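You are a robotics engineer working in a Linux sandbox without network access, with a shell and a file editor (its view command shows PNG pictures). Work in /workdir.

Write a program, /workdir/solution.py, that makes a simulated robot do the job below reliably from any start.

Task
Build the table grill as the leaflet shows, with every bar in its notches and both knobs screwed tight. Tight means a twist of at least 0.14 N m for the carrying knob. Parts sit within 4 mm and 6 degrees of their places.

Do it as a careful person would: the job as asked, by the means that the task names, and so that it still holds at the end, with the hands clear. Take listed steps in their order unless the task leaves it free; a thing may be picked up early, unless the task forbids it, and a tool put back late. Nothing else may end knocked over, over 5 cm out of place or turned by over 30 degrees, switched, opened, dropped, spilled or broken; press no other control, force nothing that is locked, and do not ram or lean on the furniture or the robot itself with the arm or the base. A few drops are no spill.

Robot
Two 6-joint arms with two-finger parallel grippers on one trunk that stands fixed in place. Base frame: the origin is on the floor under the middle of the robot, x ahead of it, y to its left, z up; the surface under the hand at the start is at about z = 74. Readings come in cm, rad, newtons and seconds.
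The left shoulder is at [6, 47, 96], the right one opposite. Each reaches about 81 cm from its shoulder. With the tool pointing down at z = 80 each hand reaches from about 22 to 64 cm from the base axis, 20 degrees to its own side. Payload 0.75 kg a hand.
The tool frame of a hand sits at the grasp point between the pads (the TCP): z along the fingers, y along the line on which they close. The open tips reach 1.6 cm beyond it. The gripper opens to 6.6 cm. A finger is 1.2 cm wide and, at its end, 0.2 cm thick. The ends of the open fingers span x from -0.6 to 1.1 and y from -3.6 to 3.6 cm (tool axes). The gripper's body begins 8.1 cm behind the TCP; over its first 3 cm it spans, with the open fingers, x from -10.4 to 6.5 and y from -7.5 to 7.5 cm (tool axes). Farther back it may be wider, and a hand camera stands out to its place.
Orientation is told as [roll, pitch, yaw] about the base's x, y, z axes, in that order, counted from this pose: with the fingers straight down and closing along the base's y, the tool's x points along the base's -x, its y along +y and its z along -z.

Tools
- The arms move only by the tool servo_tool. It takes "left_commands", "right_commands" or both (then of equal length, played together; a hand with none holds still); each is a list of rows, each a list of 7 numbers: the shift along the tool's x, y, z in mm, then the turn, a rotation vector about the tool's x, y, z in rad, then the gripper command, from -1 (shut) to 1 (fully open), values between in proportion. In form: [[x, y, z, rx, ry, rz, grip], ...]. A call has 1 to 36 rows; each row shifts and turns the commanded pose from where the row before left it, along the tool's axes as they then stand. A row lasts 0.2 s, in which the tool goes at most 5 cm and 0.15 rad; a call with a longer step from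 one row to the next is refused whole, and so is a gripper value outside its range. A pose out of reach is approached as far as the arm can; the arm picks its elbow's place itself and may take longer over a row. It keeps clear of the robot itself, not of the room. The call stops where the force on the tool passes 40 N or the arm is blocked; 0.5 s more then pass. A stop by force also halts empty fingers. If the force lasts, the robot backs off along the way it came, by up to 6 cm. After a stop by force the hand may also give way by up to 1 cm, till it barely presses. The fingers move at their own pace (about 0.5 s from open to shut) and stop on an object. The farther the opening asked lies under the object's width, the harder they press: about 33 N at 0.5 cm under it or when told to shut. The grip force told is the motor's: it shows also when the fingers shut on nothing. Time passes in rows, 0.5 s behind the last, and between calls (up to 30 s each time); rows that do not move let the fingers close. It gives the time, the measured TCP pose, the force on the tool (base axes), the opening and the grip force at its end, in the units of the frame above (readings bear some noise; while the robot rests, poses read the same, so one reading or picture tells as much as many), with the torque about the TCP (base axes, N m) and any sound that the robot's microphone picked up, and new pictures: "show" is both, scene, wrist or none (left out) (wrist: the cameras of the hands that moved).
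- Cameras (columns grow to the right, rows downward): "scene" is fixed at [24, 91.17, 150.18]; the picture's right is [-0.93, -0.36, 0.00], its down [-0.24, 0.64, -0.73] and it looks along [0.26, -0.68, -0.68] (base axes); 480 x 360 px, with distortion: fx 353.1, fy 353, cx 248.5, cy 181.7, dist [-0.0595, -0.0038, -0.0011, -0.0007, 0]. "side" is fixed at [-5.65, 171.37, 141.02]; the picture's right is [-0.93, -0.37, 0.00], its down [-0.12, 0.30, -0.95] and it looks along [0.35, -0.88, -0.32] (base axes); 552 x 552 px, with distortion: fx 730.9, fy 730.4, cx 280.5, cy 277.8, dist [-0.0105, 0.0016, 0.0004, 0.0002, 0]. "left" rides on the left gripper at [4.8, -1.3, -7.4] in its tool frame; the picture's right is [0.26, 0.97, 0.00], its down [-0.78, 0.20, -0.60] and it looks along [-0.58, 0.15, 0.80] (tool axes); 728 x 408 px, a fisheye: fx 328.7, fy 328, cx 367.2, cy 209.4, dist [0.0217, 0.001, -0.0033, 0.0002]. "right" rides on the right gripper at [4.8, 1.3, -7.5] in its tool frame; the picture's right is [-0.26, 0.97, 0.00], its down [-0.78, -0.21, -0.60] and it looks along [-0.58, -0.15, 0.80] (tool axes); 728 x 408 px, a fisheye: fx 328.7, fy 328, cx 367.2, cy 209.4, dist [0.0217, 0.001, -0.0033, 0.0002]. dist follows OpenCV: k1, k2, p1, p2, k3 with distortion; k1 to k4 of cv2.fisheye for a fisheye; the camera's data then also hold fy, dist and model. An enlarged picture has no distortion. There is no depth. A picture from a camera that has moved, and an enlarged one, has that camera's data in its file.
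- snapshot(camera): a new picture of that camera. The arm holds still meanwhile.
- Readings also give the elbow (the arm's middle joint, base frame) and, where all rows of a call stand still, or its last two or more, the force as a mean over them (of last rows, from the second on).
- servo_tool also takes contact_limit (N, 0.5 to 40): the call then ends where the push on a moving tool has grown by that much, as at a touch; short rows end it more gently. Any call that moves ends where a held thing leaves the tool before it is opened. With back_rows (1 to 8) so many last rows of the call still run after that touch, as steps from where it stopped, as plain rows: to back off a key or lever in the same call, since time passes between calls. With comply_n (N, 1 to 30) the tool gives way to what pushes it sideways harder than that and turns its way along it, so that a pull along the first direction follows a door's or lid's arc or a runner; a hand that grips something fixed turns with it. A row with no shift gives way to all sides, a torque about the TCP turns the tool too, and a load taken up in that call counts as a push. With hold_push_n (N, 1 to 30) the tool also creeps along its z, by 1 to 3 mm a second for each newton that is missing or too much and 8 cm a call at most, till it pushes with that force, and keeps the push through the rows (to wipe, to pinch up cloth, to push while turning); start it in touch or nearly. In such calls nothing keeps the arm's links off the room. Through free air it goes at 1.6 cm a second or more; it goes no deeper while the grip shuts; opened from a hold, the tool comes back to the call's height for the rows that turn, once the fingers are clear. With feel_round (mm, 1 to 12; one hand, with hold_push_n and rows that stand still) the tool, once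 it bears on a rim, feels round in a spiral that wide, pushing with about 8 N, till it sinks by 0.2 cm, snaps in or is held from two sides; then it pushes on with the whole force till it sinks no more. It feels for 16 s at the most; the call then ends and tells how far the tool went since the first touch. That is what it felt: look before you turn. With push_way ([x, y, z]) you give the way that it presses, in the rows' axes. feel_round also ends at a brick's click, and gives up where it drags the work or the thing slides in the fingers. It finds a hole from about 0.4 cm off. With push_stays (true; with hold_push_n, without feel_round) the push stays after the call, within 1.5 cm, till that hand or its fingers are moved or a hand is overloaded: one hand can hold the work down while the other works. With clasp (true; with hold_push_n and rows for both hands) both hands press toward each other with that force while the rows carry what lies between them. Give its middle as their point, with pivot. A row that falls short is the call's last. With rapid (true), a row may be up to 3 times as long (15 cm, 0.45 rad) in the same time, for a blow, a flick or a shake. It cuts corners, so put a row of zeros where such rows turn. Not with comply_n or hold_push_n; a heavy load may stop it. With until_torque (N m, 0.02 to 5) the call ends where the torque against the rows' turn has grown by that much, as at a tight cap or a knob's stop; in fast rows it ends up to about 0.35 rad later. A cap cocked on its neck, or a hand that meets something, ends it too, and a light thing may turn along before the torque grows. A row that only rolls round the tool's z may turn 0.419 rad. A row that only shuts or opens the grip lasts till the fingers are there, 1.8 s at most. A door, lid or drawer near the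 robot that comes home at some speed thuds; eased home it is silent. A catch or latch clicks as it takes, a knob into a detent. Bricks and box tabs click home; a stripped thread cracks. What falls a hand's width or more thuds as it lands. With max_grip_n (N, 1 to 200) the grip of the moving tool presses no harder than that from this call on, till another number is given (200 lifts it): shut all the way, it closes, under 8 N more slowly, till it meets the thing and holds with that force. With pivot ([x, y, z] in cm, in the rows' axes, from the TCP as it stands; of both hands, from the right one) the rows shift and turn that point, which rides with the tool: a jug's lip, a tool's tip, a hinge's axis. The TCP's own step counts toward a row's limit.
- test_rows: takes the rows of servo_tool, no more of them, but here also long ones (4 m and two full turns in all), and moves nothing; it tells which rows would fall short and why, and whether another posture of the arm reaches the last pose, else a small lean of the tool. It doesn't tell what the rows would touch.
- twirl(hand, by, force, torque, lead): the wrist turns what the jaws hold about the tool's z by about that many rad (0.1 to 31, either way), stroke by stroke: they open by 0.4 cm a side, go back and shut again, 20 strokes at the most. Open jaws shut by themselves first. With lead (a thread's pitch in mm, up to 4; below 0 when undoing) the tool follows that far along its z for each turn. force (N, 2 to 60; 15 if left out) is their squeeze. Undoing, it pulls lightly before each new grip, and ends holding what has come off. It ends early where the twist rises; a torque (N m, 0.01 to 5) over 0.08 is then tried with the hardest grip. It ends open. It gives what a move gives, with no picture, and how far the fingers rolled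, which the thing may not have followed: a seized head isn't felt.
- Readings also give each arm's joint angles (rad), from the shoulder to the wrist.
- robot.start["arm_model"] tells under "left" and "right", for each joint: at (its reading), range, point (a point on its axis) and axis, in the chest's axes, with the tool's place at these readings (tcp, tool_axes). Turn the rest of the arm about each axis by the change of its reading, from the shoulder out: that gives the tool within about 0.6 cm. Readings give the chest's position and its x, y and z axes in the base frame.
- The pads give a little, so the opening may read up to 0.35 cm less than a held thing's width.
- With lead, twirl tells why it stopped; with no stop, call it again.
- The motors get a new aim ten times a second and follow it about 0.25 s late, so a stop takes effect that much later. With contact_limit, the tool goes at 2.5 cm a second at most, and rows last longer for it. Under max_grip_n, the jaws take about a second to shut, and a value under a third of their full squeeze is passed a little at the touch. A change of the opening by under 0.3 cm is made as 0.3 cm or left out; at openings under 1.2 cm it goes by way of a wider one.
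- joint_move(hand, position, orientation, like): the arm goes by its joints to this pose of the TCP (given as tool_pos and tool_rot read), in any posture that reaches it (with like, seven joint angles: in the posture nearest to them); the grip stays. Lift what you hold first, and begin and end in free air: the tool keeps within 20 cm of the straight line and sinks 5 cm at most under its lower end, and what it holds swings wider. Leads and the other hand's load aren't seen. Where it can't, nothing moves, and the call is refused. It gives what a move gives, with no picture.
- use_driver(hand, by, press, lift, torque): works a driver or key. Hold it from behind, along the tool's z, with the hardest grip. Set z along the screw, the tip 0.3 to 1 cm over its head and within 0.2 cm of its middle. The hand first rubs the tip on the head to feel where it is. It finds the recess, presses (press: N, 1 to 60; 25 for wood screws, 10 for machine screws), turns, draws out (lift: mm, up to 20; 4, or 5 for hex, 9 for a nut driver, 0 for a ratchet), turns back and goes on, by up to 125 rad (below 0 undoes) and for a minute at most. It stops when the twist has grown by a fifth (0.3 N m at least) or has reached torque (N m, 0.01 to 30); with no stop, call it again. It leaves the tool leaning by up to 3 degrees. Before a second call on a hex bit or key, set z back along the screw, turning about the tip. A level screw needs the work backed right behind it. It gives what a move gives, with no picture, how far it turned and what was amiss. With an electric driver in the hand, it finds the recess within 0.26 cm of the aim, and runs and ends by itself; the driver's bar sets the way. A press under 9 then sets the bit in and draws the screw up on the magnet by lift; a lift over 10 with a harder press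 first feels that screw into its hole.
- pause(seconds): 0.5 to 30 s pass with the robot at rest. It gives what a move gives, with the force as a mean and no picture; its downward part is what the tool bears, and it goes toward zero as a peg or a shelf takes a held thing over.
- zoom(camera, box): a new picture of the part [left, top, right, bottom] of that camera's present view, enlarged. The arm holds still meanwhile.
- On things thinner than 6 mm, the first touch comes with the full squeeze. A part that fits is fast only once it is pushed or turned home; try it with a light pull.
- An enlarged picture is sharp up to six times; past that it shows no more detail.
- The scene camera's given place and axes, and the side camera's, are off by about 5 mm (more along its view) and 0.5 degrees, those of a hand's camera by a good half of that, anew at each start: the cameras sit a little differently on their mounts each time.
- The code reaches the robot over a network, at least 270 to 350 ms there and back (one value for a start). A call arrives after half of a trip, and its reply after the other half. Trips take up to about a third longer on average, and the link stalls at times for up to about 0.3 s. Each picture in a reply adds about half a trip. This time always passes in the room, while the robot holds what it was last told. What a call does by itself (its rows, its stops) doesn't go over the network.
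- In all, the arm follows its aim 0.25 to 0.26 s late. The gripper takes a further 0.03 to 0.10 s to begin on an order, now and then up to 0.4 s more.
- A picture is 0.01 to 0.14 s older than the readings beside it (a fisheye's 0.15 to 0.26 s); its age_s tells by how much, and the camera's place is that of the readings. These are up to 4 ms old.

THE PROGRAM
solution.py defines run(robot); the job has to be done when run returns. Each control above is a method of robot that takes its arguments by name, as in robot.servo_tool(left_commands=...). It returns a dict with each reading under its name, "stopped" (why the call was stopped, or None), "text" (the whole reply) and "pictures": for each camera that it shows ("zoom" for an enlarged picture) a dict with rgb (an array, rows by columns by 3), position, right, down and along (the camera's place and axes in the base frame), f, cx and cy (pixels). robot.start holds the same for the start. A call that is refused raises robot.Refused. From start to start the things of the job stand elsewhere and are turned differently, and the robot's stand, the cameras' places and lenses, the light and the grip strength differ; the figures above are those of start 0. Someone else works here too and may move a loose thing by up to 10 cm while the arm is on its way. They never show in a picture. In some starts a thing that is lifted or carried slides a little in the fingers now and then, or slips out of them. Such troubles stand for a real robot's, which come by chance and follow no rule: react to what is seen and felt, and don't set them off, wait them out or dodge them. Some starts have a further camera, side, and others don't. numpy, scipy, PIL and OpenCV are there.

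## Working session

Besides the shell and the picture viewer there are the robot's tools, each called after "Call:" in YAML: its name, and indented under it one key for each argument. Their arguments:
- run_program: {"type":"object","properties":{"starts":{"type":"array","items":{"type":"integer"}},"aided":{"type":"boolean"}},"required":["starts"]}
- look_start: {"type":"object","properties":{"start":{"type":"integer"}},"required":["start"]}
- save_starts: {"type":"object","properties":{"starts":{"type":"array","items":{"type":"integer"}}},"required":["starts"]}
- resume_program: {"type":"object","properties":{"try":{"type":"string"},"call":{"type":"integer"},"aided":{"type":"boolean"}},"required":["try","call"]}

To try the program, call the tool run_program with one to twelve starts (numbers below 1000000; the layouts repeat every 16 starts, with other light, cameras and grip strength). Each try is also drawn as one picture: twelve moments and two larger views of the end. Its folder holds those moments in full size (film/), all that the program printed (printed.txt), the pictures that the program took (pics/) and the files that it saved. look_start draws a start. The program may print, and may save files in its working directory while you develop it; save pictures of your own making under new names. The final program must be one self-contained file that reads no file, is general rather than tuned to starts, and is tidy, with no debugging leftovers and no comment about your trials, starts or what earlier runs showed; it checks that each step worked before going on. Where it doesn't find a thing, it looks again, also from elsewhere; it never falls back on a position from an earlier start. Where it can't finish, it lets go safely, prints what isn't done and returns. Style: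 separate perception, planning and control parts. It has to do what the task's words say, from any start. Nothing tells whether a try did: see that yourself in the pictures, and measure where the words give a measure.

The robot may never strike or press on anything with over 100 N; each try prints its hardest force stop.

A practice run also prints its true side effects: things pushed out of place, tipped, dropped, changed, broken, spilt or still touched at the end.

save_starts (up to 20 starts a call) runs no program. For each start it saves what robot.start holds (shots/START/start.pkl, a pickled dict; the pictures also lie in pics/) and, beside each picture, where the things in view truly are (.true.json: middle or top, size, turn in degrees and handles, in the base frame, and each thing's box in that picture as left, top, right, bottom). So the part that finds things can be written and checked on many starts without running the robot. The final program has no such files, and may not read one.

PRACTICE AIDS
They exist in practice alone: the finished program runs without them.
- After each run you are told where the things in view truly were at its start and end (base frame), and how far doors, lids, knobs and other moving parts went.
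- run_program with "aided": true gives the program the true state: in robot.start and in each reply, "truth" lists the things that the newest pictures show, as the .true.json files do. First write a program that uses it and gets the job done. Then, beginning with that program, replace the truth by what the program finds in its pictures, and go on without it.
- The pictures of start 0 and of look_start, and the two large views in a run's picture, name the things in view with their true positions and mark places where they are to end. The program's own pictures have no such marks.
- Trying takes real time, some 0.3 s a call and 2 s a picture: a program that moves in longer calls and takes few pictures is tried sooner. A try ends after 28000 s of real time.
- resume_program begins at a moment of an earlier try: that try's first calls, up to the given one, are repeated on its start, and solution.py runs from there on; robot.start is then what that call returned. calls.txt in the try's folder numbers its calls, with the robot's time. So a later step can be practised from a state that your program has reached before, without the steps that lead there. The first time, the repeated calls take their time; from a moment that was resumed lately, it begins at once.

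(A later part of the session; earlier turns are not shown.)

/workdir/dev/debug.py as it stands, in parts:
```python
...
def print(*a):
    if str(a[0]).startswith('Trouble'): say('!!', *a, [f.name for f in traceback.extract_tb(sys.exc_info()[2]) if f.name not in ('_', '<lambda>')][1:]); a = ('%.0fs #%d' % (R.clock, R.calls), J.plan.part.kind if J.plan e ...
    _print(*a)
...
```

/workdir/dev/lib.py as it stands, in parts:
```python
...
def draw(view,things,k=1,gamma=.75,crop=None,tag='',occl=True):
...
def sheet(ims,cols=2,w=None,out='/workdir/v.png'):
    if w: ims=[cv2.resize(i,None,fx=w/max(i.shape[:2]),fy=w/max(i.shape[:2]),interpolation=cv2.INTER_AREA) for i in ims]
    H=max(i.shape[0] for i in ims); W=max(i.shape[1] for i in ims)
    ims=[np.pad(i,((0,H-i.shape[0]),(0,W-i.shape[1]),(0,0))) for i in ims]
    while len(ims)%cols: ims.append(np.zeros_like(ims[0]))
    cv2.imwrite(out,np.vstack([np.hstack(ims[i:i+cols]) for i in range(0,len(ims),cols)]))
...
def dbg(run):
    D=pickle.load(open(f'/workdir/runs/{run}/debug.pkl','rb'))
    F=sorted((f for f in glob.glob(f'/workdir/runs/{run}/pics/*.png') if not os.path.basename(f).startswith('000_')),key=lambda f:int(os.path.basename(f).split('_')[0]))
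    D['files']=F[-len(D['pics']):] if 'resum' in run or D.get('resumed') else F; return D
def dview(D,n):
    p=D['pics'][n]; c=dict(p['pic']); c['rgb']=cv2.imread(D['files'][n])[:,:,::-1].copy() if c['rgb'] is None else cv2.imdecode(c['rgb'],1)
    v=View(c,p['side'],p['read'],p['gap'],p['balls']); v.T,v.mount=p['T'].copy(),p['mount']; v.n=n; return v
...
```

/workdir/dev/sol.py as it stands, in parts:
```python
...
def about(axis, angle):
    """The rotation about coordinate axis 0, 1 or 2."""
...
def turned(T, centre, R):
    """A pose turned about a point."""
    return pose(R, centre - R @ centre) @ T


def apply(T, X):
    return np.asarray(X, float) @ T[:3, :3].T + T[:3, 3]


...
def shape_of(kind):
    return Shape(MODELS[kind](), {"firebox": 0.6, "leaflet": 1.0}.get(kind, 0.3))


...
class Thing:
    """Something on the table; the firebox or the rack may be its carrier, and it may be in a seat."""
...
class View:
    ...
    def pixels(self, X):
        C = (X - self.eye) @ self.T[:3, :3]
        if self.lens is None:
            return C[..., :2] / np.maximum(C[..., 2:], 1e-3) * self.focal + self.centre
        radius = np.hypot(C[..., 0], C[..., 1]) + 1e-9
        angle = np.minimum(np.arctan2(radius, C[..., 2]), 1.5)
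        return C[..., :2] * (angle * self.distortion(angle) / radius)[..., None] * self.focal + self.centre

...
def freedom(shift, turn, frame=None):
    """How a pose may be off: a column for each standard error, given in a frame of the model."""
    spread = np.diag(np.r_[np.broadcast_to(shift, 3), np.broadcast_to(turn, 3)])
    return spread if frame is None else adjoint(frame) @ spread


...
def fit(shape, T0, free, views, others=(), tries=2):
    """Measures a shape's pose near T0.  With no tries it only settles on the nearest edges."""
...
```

View /workdir/v.png

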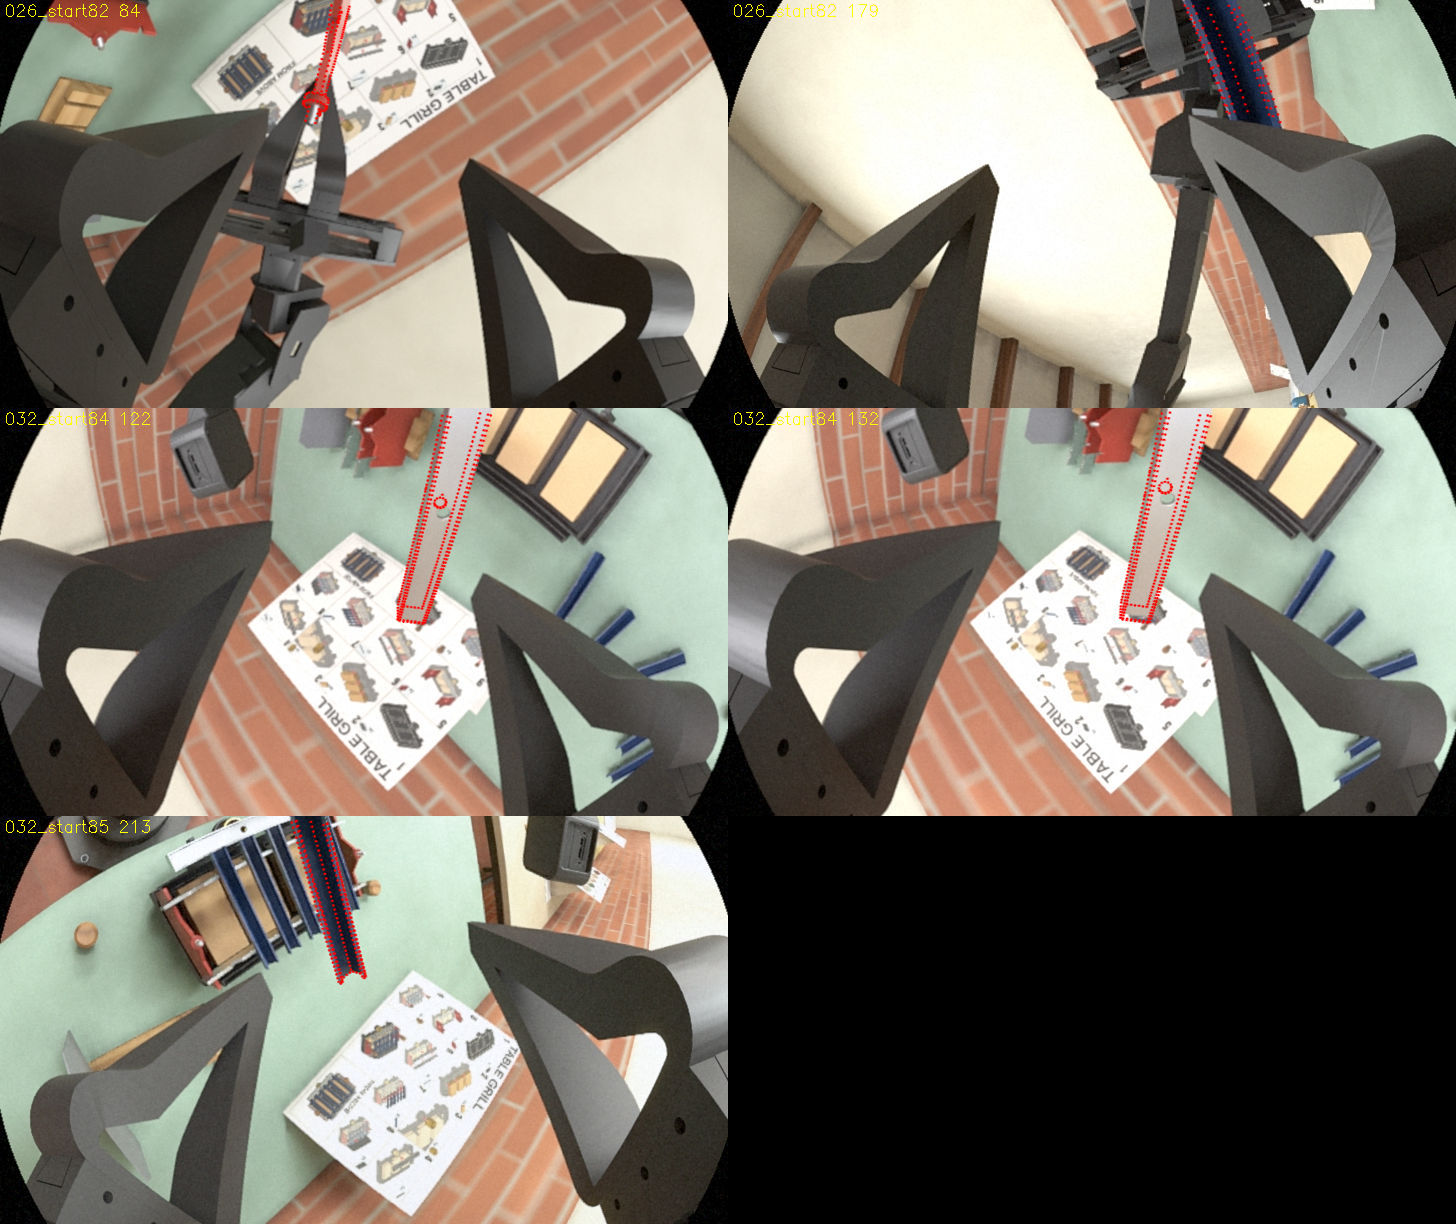

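```bash
cd /workdir/dev; cat src/40_detect.py; grep -n "RESTS\|def laid_down" -A6 src/20_models.py | head -60
```

```text
# ======================================================================================
# Perception: finding things by their colours on a map of the table
# ======================================================================================

CELL = 0.35
MAP_X, MAP_Y = np.arange(14, 84, CELL), np.arange(-78, 76, CELL)

# Ranges of log(red / green), log(blue / green) and log(green), counted from the table's own.
COLOURS = {
    "table": ((-0.08, 0.07), (-0.08, 0.07), (-1.2, 9)),
    "dark": ((0.06, 0.27), (0.02, 0.22), (-9, -0.45)),
    "steel": ((0.07, 0.40), (-0.03, 0.22), (-1.0, 9)),
    "white": ((0.07, 0.27), (0.02, 0.22), (-0.3, 9)),
    "wood": ((0.09, 0.65), (-0.48, 0.03), (-1.2, 9)),
    "blue": ((-9, 0.1), (0.22, 9), (-9, 9)),
    "red": ((0.62, 9), (-0.55, 0.15), (-9, 9)),
    "brass": ((0.1, 9), (-9, -0.45), (-9, 9)),
}
COLOUR_OF = {"brick": "wood", "cup": "brass", "gutter": "steel", "frame": "red", "bearer": "steel", "bar": "blue",
             "back plate": "steel", "knob": "wood"}

# What the larger things look like from above: colour, height and rectangles (x0, x1, y0, y1).
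PATCHES = {
    "firebox": [(colour, 3.2, [(-12.4, 12.4, -7, 8.4), (-2, 2, -11, -7)]) for colour in ("dark", "other")],
    "leaflet": [("white", 2.0, [(-21, 21, 1, 7)])],
    "rack": [("other", 0.5, [(-4.5, 4.5, -19.4, 2.1)]), ("wood", 2.2, [(-2.8, 2.8, -18.7, 2.1)]),
             ("red", 4.5, [(-6, 6, -4.8, 0.5)])],
}


def patches(kind, rest):
    if kind in PATCHES:
        return PATCHES[kind]
    corners = apply(rest, shape_of(kind).corners)
    (x0, y0, _), (x1, y1, top) = corners.min(0), corners.max(0)
    trim = 0.3 if kind in ("cup", "knob") else 0.1
    return [(COLOUR_OF[kind], 0.85 * top, [(x0 + trim, x1 - trim, y0 + trim, y1 - trim)])]


def stencil(rectangles, yaw):
    """Weights that add up to one over the turned rectangles and to minus one in a band round them."""
    half = int((np.hypot(*np.abs(rectangles).reshape(-1, 2, 2).max((0, 2))) + 2) / CELL)
    x, y = np.mgrid[-half:half + 1, -half:half + 1] * CELL
    u, v = math.cos(yaw) * x + math.sin(yaw) * y, math.cos(yaw) * y - math.sin(yaw) * x
    outside = np.min([np.maximum(np.maximum(x0 - u, u - x1), np.maximum(y0 - v, v - y1))
                      for x0, x1, y0, y1 in rectangles], 0)
    inner, band = np.clip(0.5 - outside / CELL, 0, 1), np.clip(1.5 - np.abs(outside - 0.95) / CELL, 0, 1)
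    return (inner / inner.sum() - 0.7 * band / band.sum()).astype("f4")


class Chart:
    """Some views laid over the table, with all that is already known painted out of them."""
    GRAIN = 4

    def __init__(self, views, table=None):
        self.views, self.known, self.ends, self.open, self.hues = views, [], [], [], []
        for view in views:
            pixels = np.stack(np.meshgrid(*[np.arange(self.GRAIN / 2, n, self.GRAIN) - 0.5 for n in view.size]), -1)
            rays = view.rays(pixels.reshape(-1, 2))
            ends = view.eye + rays * ((view.eye[2] - TABLE) / np.maximum(-rays[:, 2], 0.2))[:, None]
            shown = view.shows(ends) & ~STAND.hides(view.eye, ends) & (rays[:, 2] < -0.2)
            self.ends.append(ends)
            glare = cv2.resize((view.rgb[..., 1] > 243).astype("f4"), pixels.shape[1::-1], interpolation=cv2.INTER_AREA)
            self.open.append(cv2.erode(shown.reshape(glare.shape).astype("f4"), np.ones((5, 5))) * (1 - 0.7 * glare))
            logs = np.log(cv2.GaussianBlur(view.rgb.astype("f4"), (0, 0), 0.8) + 8)
            hues = logs - logs[..., 1:2] * np.float32([1, 0, 1])
            self.hues.append(hues[..., [0, 2, 1]])
        for side in SHOULDERS:
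            self.count_from_table([i for i, view in enumerate(views) if view.side == side])
        self.table = self.outline() if table is None else table

    def count_from_table(self, indices):
        """Takes the table's green, as this camera sees it, for the zero of the hues."""
        if indices:
            half = self.GRAIN // 2
            hues = np.concatenate([self.hues[i][half::self.GRAIN, half::self.GRAIN][self.open[i] > 0.5] for i in indices])
            green = hues[(hues[:, 0] + 0.6 * hues[:, 1] < -0.1) & (hues[:, 0] < 0) & (hues[:, 2] > 4.3)]
            for i in indices:
                self.hues[i] = self.hues[i] - (np.median(green, 0) if len(green) else np.float32([-0.15, -0.12, 5.3]))

    def paint_out(self, thing):
        self.known.append(thing)
        back = inv(thing.T)
        for view, ends, mask in zip(self.views, self.ends, self.open):
            mask[thing.shape.hides(apply(back, view.eye), apply(back, ends), 0.25).reshape(mask.shape)] = 0

    def evidence(self, colour, height):
        """For each cell at this height, from 1 where it has the colour to -1 where it has not."""
        if colour == "other":
            return -self.evidence("table", height)
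        cells = np.stack(np.meshgrid(MAP_X, MAP_Y, [TABLE + height], indexing="ij"), -1)[:, :, 0].astype("f4")
        low, high = np.float32(COLOURS[colour]).T
        total, weights = 0.0, 0.03
        for view, hues, mask in zip(self.views, self.hues, self.open):
            at = view.pixels(cells).astype("f4")
            seen = cv2.remap(hues, at, None, cv2.INTER_LINEAR)
            match = np.clip(0.5 + np.minimum(seen - low, high - seen) / np.float32([0.05, 0.05, 0.3]), 0, 1).prod(2)
            steep = (view.eye[2] - TABLE - height) / np.linalg.norm(cells - view.eye, axis=2)
            weight = cv2.remap(mask, (at + 0.5) / self.GRAIN - 0.5, None, cv2.INTER_NEAREST) * steep ** 4
            total, weights = total + weight * (2 * match - 1), weights + weight
        return (total / weights).astype("f4")

    def candidates(self, kind, rest, count):
        """The poses, with their scores, at which the map looks most like this kind of thing."""
        layers = [(np.where(self.table > 1.2, self.evidence(colour, height), np.float32(-1)), rectangles)
                  for colour, height, rectangles in patches(kind, rest)]
        radius = shape_of(kind).radius
        yaws = np.arange(0, np.pi if rest is UPRIGHT and kind not in PATCHES else 2 * np.pi, min(0.4, 0.6 / radius))
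        best, turn = np.full(layers[0][0].shape, -9, "f4"), np.zeros(layers[0][0].shape)
        for yaw in yaws:
            score = sum(cv2.filter2D(layer, -1, stencil(rectangles, yaw), borderType=cv2.BORDER_CONSTANT)
                        for layer, rectangles in layers) / (1.7 * len(layers))
            best, turn = np.maximum(best, score), np.where(score > best, yaw, turn)
        i, j = np.nonzero(best == ndimage.maximum_filter(best, 7))
        return [(best[i[n], j[n]], upright(MAP_X[i[n]], MAP_Y[j[n]], turn[i[n], j[n]]) @ rest)
                for n in np.argsort(-best[i, j])[:count]]

    def best_views(self, shape, T, count):
        """The views that show most of a shape."""
        points = apply(T, shape.points[::1 + len(shape.points) // 60])
        return sorted(self.views, key=lambda view: view.shows(points, self.known).mean() ** 2
                      / np.linalg.norm(view.eye - points.mean(0)))[-count:]

    def measure(self, shape, T, slack):
        """Fits a resting shape to two views; returns the better fit."""
        fits = [fit(shape, T, resting_freedom(shape, T, slack), [view], self.known) for view in self.best_views(shape, T, 2)]
        return max(fits, key=lambda seen: seen.share * min(1.0, seen.count / 40))

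    def measure_all_round(self, shape, T, free, views):
        """Fits a shape to several views at once."""
        T = fit(shape, T, free, views, self.known).T
        fits = [fit(shape, T, freedom(0.1, 0.004), [view], self.known, 1) for view in views]
        count = 20 + sum(seen.count for seen in fits)
        return Fit(T, sum(seen.share * seen.count for seen in fits) / count, count)

    def lying(self, part):
        """Of all the ways in which a part may rest where it is, the one that explains the most edges."""
        shape, views, rated = part.shape, self.best_views(part.shape, part.T, 4), []
        for rest in [UPRIGHT] + FALLEN[part.kind]:
            order = 1 if abs(rest[2, 2]) > 0.9 else 12 if part.kind in ROUND else 2
            for turn in np.arange(order) * 2 * np.pi / order:
                T = upright(0, 0, yaw_of(part.T) + turn) @ rest
                T = shifted(T, (part.middle - apply(T, shape.centre)) * [1, 1, 0])
                seen = self.measure_all_round(shape, T, resting_freedom(shape, T, 0.5), views)
                rated.append((seen.support, laid_down(seen.T, rest)))
        return max(rated, key=lambda pair: pair[0])[1]

    def find(self, kind, count, rests=(UPRIGHT,), load=(), slack=0.5, last=None):
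        """Up to count things of a kind that rest on the table in one of these ways.

        The load is what each bears, as things in its own frame.  One that has been seen before is
        sought at and round the place where it was last.
        """
        shape = shape_of(kind)
        if load:
            shape = Shape(shape.solids + [solid.moved(part.T) for part in load for solid in part.shape.solids], 0.6)
        guesses = [(score, turned(T, apply(T, shape.centre), about(2, flip)), rest)
                   for rest in rests for score, T in self.candidates(kind, rest, count + 4) if score > (0.2 if kind in PATCHES else 0.35)
                   for flip in (0, np.pi)[:1 + (kind == "firebox" or rest is not UPRIGHT)]]
        if last:
            guesses = [(0.6, last.T, UPRIGHT)] + [(score, T, rest) for score, T, rest in guesses
                                                  if np.linalg.norm((T - last.T)[:3, 3]) < 13 and T[:3, 0] @ last.T[:3, 0] > 0.5]
        rated, found = [], []
        for score, T, rest in guesses:
            seen = self.measure(shape, T, slack)
            if seen.share > 0.4:
                rating = score + seen.share * (1 + 2 * (kind in PATCHES)) - 0.1 * (rest is not UPRIGHT)
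                rated.append((rating, laid_down(seen.T, rest)))
        for rating, T in sorted(rated, key=lambda pair: -pair[0]):
            thing = Thing(kind, T)
            if len(found) < count and rating > 0.85 and not any(overlap(thing, other) for other in self.known):
                if rests[-1] is not UPRIGHT:
                    thing.T = self.lying(thing)
                self.enter(thing, load)
                found.append(thing)
        return found

    def enter(self, thing, load):
        for new in [thing] + [replace(part, T=thing.T @ part.T, carrier=thing) for part in load]:
            self.paint_out(new)

    def find_carrier(self, kind, before):
        """The firebox, the rack or the leaflet, with all that it bore among the things known before."""
        old = next((thing for thing in before if thing.kind == kind), None)
        if old is None:
            self.find(kind, 1, load=[Thing(*slot) for slot in RACK_SLOTS if kind == "rack"], slack=1.0)
            return
        load = [replace(part, T=inv(old.T) @ part.T) for part in before if part.carrier is old]
        if not self.find(kind, 1, load=load, slack=1.0, last=old):
            self.enter(Thing(kind, old.T), load)

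    def find_lodged(self, kind):
        """A part that has dropped into a vacant slot of the rack or onto a vacant seat."""
        places = {"rack": [T for slot_kind, T in RACK_SLOTS if slot_kind == kind], "firebox": dict(STEPS)[kind]}
        shape, best, lodged = shape_of(kind), 0.55, None
        for carrier in self.known:
            for place in places.get(carrier.kind, ()):
                T = carrier.T @ place
                if not self.taken(Thing(kind, T)):
                    seen = self.measure_all_round(shape, T, freedom([0.5, 0.2, 0.2], [0.08, 0.03, 0.02]), self.best_views(shape, T, 4))
                    if seen.share > best:
                        best, lodged = seen.share, Thing(kind, seen.T, carrier)
                        if carrier.kind == "firebox" and seated(lodged, T):
                            lodged.seat = place
        if lodged:
            self.paint_out(lodged)

    def search_beneath(self, lost):
        """The best fit of a part that has dropped from a pose onto other things, and may have rolled."""
        shape, level = lost.shape, upright(*lost.middle[:2], yaw_of(lost.T), lost.middle[2] + 5)

        def free(T, slack):
            return slack * freedom([1.0, 0.5, 0.3], [0.2, 0.04, 0.08], pose(T[:3, :3].T @ level[:3, :3], shape.centre))

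        guesses = [landing(shape, level @ pose(about(0, roll), (0, aside, 0)) @ pose(None, -shape.centre), self.known)
                   for aside, roll in itertools.product(range(-6, 7), np.arange(12) * np.pi / 6)]
        views = self.best_views(shape, guesses[len(guesses) // 2], 4)
        rough = sorted((fit(shape, T, free(T, 1.0), views, self.known, 1) for T in guesses), key=lambda seen: seen.support)
        guesses = [seen.T @ turned(pose(None, (along, 0, 0)), shape.centre, about(0, flip))
                   for seen in rough[-5:] for along in (-3.6, -1.8, 0, 1.8, 3.6) for flip in (0, np.pi)]
        fits = [self.measure_all_round(shape, T, free(T, 0.7), views) for T in guesses]
        return max((seen for seen in fits if not self.taken(Thing(lost.kind, seen.T))), key=lambda seen: seen.support, default=Fit(lost.T))

    def find_dropped(self, kind, poses):
        seen = max((self.search_beneath(Thing(kind, T)) for T in poses), key=lambda seen: seen.share)
        if seen.share > 0.58:
            self.paint_out(Thing(kind, seen.T))

    def taken(self, part):
        """Whether a known part of the same kind lies in this one's place."""
        return any(overlap(part, other) for other in self.known if other.kind == part.kind)

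    def missing(self, kind):
        return len(dict(STEPS)[kind]) - sum(thing.kind == kind for thing in self.known)

    def take_stock(self, before, fallen):
        """Finds all things anew.  Fallen tells, by kind, where parts were lost; these need not stand upright."""
        for kind in ("firebox", "leaflet", "rack"):
            self.find_carrier(kind, before)
        kinds = sorted(dict(STEPS), key=lambda kind: kind == "gutter")
        for kind in kinds:
            if self.missing(kind) and kind not in PLATES:
                self.find(kind, self.missing(kind), [UPRIGHT] + FALLEN[kind] * (kind in fallen))
        for kind in kinds:
            if self.missing(kind):
                self.find(kind, self.missing(kind), FALLEN[kind])
            if self.missing(kind):
                self.find_lodged(kind)
            if self.missing(kind) and kind in fallen:
                self.find_dropped(kind, fallen[kind])
        return self.known

    def outline(self):
        """For each cell, how far it lies inside the table's outline."""
        labels = ndimage.label(ndimage.binary_opening(self.evidence("table", 0.0) > 0.1, iterations=2))[0]
        sizes = np.bincount(labels.ravel())
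        cells = np.argwhere((labels > 0) & (sizes[labels] >= 0.1 * sizes[1:].max()))
        outline = cv2.fillConvexPoly(np.zeros(labels.shape, "u1"), cv2.convexHull(cells[:, ::-1].astype("i4")), 1)
        return ndimage.distance_transform_edt(np.pad(outline, 1))[1:-1, 1:-1] * CELL


def overlap(thing, other):
    """Whether a good part of a thing lies within another's bounds."""
    X = apply(inv(other.T) @ thing.T, thing.shape.points)
    return other.kind != "firebox" and ((X > other.shape.low - 0.1) & (X < other.shape.high + 0.1)).all(1).mean() > 0.15


def landing(shape, T, things):
    """The pose in which a shape that sinks from T first touches the table or one of the things."""
    X = apply(T, shape.points[::1 + len(shape.points) // 150])
    drops = np.linspace(0, X[:, 2].min() - TABLE, 60)
    falling = (X - drops[:, None, None] * UP).reshape(-1, 3)
    touches = drops == drops[-1]
    for thing in things:
        local = apply(inv(thing.T), falling)
        near = np.flatnonzero(((local > thing.shape.low - 0.15) & (local < thing.shape.high + 0.15)).all(1))
        if len(near):
            touches[near[thing.shape.distance(local[near]) < 0.15] // len(X)] = True
    return shifted(T, -drops[touches.argmax()] * UP)


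def resting_freedom(shape, T, slack):
    """A resting thing may be off in the table's plane; the camera's error adds a little in the rest."""
    return freedom([slack, slack, 0.15], [0.005, 0.005, slack / max(shape.radius, 5.0)], pose(T[:3, :3].T, shape.centre))


def laid_down(T, rest, z=TABLE):
    """The nearest pose in which a thing rests in the given way."""
    flat = T @ inv(rest)
    return upright(flat[0, 3], flat[1, 3], yaw_of(flat), z) @ rest
```

```bash
cd /workdir/dev; export OMP_NUM_THREADS=1; cat > t3.py <<'E'
from lib import *
D=dbg('032_start84')
e=[e for e in D['events'] if e['what']=='locate' and e['kind']=='gutter'][1]; T=e['fits'][0][1]
sh=shape_of('gutter'); c=apply(T,sh.centre); T2=turned(T,c,about(2,np.pi)); others=[Thing(k,X) for k,X,s in e['before'] if k!='gutter']
ims=[]
for n in range(100,122):
    v=dview(D,n); F=[fit(sh,X,freedom(0.25,0.02),[v],others) for X in (T,T2)]
    if F[0].count>30:
        print(n,v.side,v.eye,*['%.2f/%d'%(f.share,f.count) for f in F])
        ims.append(draw(v,[Thing('gutter',F[0].T)],k=2,crop=0,tag=str(n)))
        px=v.pixels(apply(T,sh.corners))*2; lo=np.maximum(px.min(0)-30,0).astype(int); hi=(px.max(0)+30).astype(int); ims[-1]=draw(v,[],k=2)[lo[1]:hi[1],lo[0]:hi[0]]
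sheet(ims,4,w=380)
E
python3 t3.py
```

```text
100 right [ 42.93 -35.58 107.48] 0.90/354 0.91/232
101 right [ 44.23 -45.86 112.05] 0.93/362 0.91/254
102 right [ 41.94 -58.1  105.54] 0.84/220 0.87/314
109 right [ 27.84 -47.99 112.12] 0.95/168 0.95/240
110 right [ 40.08 -41.82 111.93] 0.85/383 0.84/262
111 right [ 24.92 -31.97 111.89] 0.85/301 0.86/205
112 right [ 40.04 -23.98 111.65] 0.66/41 0.75/32
115 left [ 21.71   1.13 108.33] 0.77/49 0.72/27
121 right [ 43.12 -48.07  95.24] 0.94/383 0.93/273
```

View /workdir/v.png

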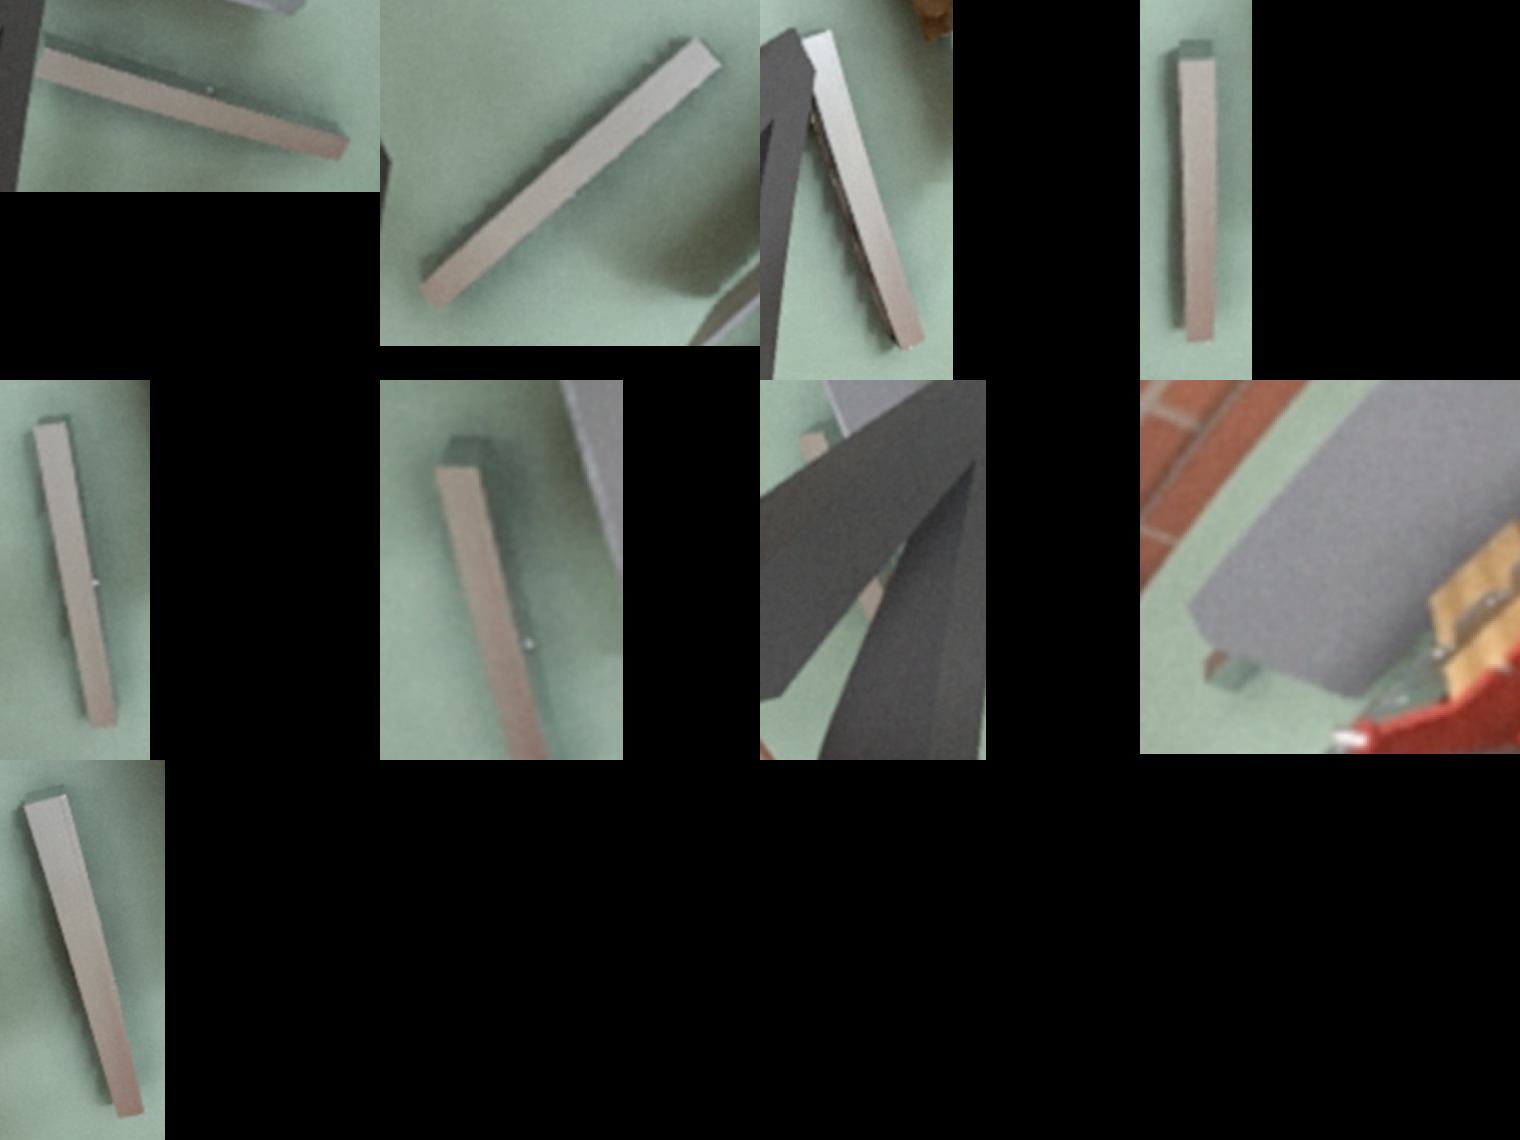

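```bash
cd /workdir/dev; export OMP_NUM_THREADS=1; sed -n 1,150p src/20_models.py
```

```text
# ======================================================================================
# Models of the things.  Each stands upright on its origin with its length along x; the
# firebox has its grease ring toward -y.
# ======================================================================================

def plate(polygons, thickness):
    return [prism(polygon, -thickness / 2, thickness / 2, 1) for polygon in polygons]


def firebox_solids():
    solids = [box(-11.4, 11.4, -7, 7, 2.0, 2.4), cone(2.07, 2.07, 2.0, 2.4, (0, -9.1))]
    solids += socket(0, 0, 11.1, 6.7, 0.3, 2.4, 4.2, 0.08, 0.13)
    solids += socket(0, 8.14, 10.05, 0.18, 0.3, 2.0, 4.6, 0.14, 0.24)
    solids += lathe([(1.67, 2.4), (2.07, 2.4), (2.07, 3.4), (1.82, 3.4), (1.67, 3.25)], (0, -9.1))
    for x in (-7.2, 0, 7.2):
        solids += socket(x, 0, 2.67, 5.57, 0.315, 2.4, 3.0, 0.15, 0.22)
    for s in (-1, 1):
        solids += socket(s * 12.05, 0, 0.25, 6.55, 0.3, 2.0, 5.0, 0.15, 0.25)
        solids += [box(s * 6.2, s * 6.8, *rest) for rest in (
            (-7.78, -7.0, 2.0, 6.6), (-10.18, -6.82, 6.6, 7.18), (-10.18, -9.68, 7.18, 8.18), (-7.32, -6.82, 7.18, 8.18))]
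        solids += [box(s * 9.7, s * 11.1, t * 5.4, t * 6.8, 0, 2.0) for t in (-1, 1)]
    return solids


def brick_solids():
    return [box(-5.5, 5.5, -2.6, 2.6, 0, 2.6)]


def cup_solids():
    return [cone(1.48, 1.6, 0, 0.12), cone(1.6, 1.6, 0.12, 0.45)] + lathe([(1.32, 0.45), (1.6, 0.45), (1.6, 3.2), (1.32, 3.2)])


def gutter_solids():
    floor = [box(*sides, 0, 0.12) for s in (-1, 1) for sides in ((s * 0.6, s * 10, -1.1, 1.1), (-1, 1, s * 0.6, s * 1.1))]
    drain = lathe([(0.4, 0), (0.9, 0), (0.9, 0.12), (0.4, 0.12)], n=12)
    return floor + drain + socket(0, 0, 9.85, 0.95, 0.15, 0.12, 1.7, 0.001, 0.01)


def frame_solids():
    ear = [(5.06, 6.5), (6.5, 6.5), (6.5, 7.5), (5.18, 7.5), (5.06, 7.3)]
    return plate([[(-6.5, 0.3), (-6.2, 0), (6.2, 0), (6.5, 0.3), (6.5, 6.5), (-6.5, 6.5)], ear, mirrored(ear),
                  [(-4.54, 6.5), (4.54, 6.5), (4.54, 7.3), (4.42, 7.5), (-4.42, 7.5), (-4.54, 7.3)],
                  [(-2.6, 7.5), (2.6, 7.5), (0.9, 9.2), (-0.9, 9.2)]], 0.4) + [
        cone(0.7, 0.7, 9.1, 9.6), cone(0.29, 0.29, 9.6, 10.8)]


def bearer_solids():
    foot = [(12.44, 0), (13.1, 0), (13.1, 0.8), (12.31, 0.8), (12.31, 0.15)]
    end = [(9, 1.6), (13.1, 1.6), (13.1, 2.4), (9.8, 2.4)]
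    teeth = [[(x - 1.8, 1.6), (x + 1.8, 1.6), (x + 1, 2.4), (x - 1, 2.4)] for x in (-7.2, -3.6, 0, 3.6, 7.2)]
    return plate([[(-13.1, 0.8), (13.1, 0.8), (13.1, 1.6), (-13.1, 1.6)], foot, mirrored(foot), end, mirrored(end),
                  [(-11.66, 0), (11.66, 0), (11.79, 0.15), (11.79, 0.8), (-11.79, 0.8), (-11.79, 0.15)]] + teeth, 0.4)


def bar_solids():
    slope = [(0, 0.3), (0.9, 1.2), (0.69, 1.29), (0, 0.6)]
    lip = [(0.9, 1.2), (0.9, 1.9), (0.69, 1.9), (0.69, 1.29)]
    leg = [(0, 0), (0.7, 0), (0.7, 1.05), (0, 0.35)]
    return ([prism(p, -7.5, 7.5, 0) for p in (slope, mirrored(slope), lip, mirrored(lip))]
            + [prism(p, s * 5.2, s * 5.67, 0) for p in (leg, mirrored(leg)) for s in (-1, 1)])


def back_plate_solids():
    half = [(9.7, 0), (10, 0.3), (10, 8.84), (8.34, 10.5)]
    return plate([half + mirrored(half)[::-1]], 0.26)


def knob_solids():
    return [cone(1.1, 1.1, 0, 1.33), cone(1.1, 1.5, 1.33, 1.8), cone(1.5, 1.5, 1.8, 3.2), cone(1.5, 1.1, 3.2, 3.6)]


def rack_solids():
    """The wooden rack; its plates stand across it, along x."""
    walls = [2.1, 0.3, -0.3, -4.0, -4.6, -8.35, -8.85, -12.35, -12.85, -16.4, -16.8, -18.75]
    return [box(-4.5, 4.5, -19.4, 2.1, 0, 0.5)] + [box(-2.8, 2.8, a, b, 0.5, 2.37) for a, b in zip(walls[::2], walls[1::2])]


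def leaflet_solids():
    """The leaflet on its stand; it faces -y."""
    return [prism([(-0.4, 0), (15.4, 26.2), (18, 0)], -21, 21, 0)]


MODELS = {"firebox": firebox_solids, "brick": brick_solids, "cup": cup_solids, "gutter": gutter_solids,
          "frame": frame_solids, "bearer": bearer_solids, "bar": bar_solids, "back plate": back_plate_solids,
          "knob": knob_solids, "rack": rack_solids, "leaflet": leaflet_solids}


@lru_cache(None)
def shape_of(kind):
    return Shape(MODELS[kind](), {"firebox": 0.6, "leaflet": 1.0}.get(kind, 0.3))


@lru_cache(None)
def frame_top():
    return Shape(frame_solids(), 0.15, lambda X: X[:, 2] > 7.6)


# The foot of a frame's stud, and how high above it a knob rests before it is turned.
STUD, THREAD = np.array([0.0, 0.0, 9.6]), 0.62
PLATES, ROUND, LONG = ("frame", "bearer", "back plate"), ("cup", "knob"), ("brick", "gutter", "bearer", "bar")
RACK_SLOTS = [(kind, upright(0, y, z=1.0)) for kind, y in (
    ("frame", 0), ("frame", -4.3), ("bearer", -8.6), ("bearer", -12.6), ("back plate", -16.6))]

# How a part may lie when it has fallen, on the table or on the rack.
FALLEN = {kind: [pose(about(0, angle), (0, 0, height)) for angle, height in ways] for kind, ways in {
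    "brick": [(np.pi / 2, 2.6)], "cup": [(np.pi / 2, 1.6)], "gutter": [(np.pi / 2, 1.1), (np.pi, 1.7)],
    "frame": [(1.52, 0.2)], "bearer": [(np.pi / 2, 0.2), (np.pi / 2, 2.57)], "bar": [(1.4, 0.69), (np.pi, 1.9)],
    "back plate": [(np.pi / 2, 0.13)], "knob": [(np.pi / 2, 1.5)]}.items()}

# The leaflet's steps in their order: the kind of part and its seats in the firebox's frame.
STEPS = [
    ("brick", [upright(x, 0, np.pi / 2, 2.4) for x in (-7.2, 0, 7.2)]),
    ("cup", [upright(0, -9.1, 0, 2.4)]),
    ("gutter", [upright(0, -8.5, 0, 7.2)]),
    ("frame", [upright(x, 0, np.pi / 2, 2.4) for x in (-12.05, 12.05)]),
    ("bearer", [upright(0, y, 0, 8.1) for y in (4.8, -4.8)]),
    ("bar", [upright(x, 0, np.pi / 2, 9.4) for x in (-9, -5.4, -1.8, 1.8, 5.4, 9)]),
    ("back plate", [upright(0, 8.14, 0, 2.4)]),
    ("knob", [upright(x, 0, 0, 12.0) for x in (-12.05, 12.05)]),
]


@dataclass(eq=False)
class Thing:
    """Something on the table; the firebox or the rack may be its carrier, and it may be in a seat."""
    kind: str
    T: np.ndarray
    carrier: "Thing" = None
    seat: np.ndarray = None
    tight: bool = False

    @property
    def shape(self):
        return shape_of(self.kind)

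    @property
    def middle(self):
        return apply(self.T, self.shape.centre)


# ======================================================================================
# Model of the robot.  An arm's joints are waist, shoulder, elbow, forearm roll, wrist bend
# and wrist roll.
# ======================================================================================

SHOULDERS = {"left": np.array([6.0, 47.0, 96.0]), "right": np.array([6.0, -47.0, 96.0])}
UPPER_ARM, FOREARM, HAND = np.array([6.0, 0.0, 30.0]), 30.0, 20.0
JOINT_LOW = np.array([-2.6, -1.5, 0.52, -2.0, 0.2, -2.85])
```

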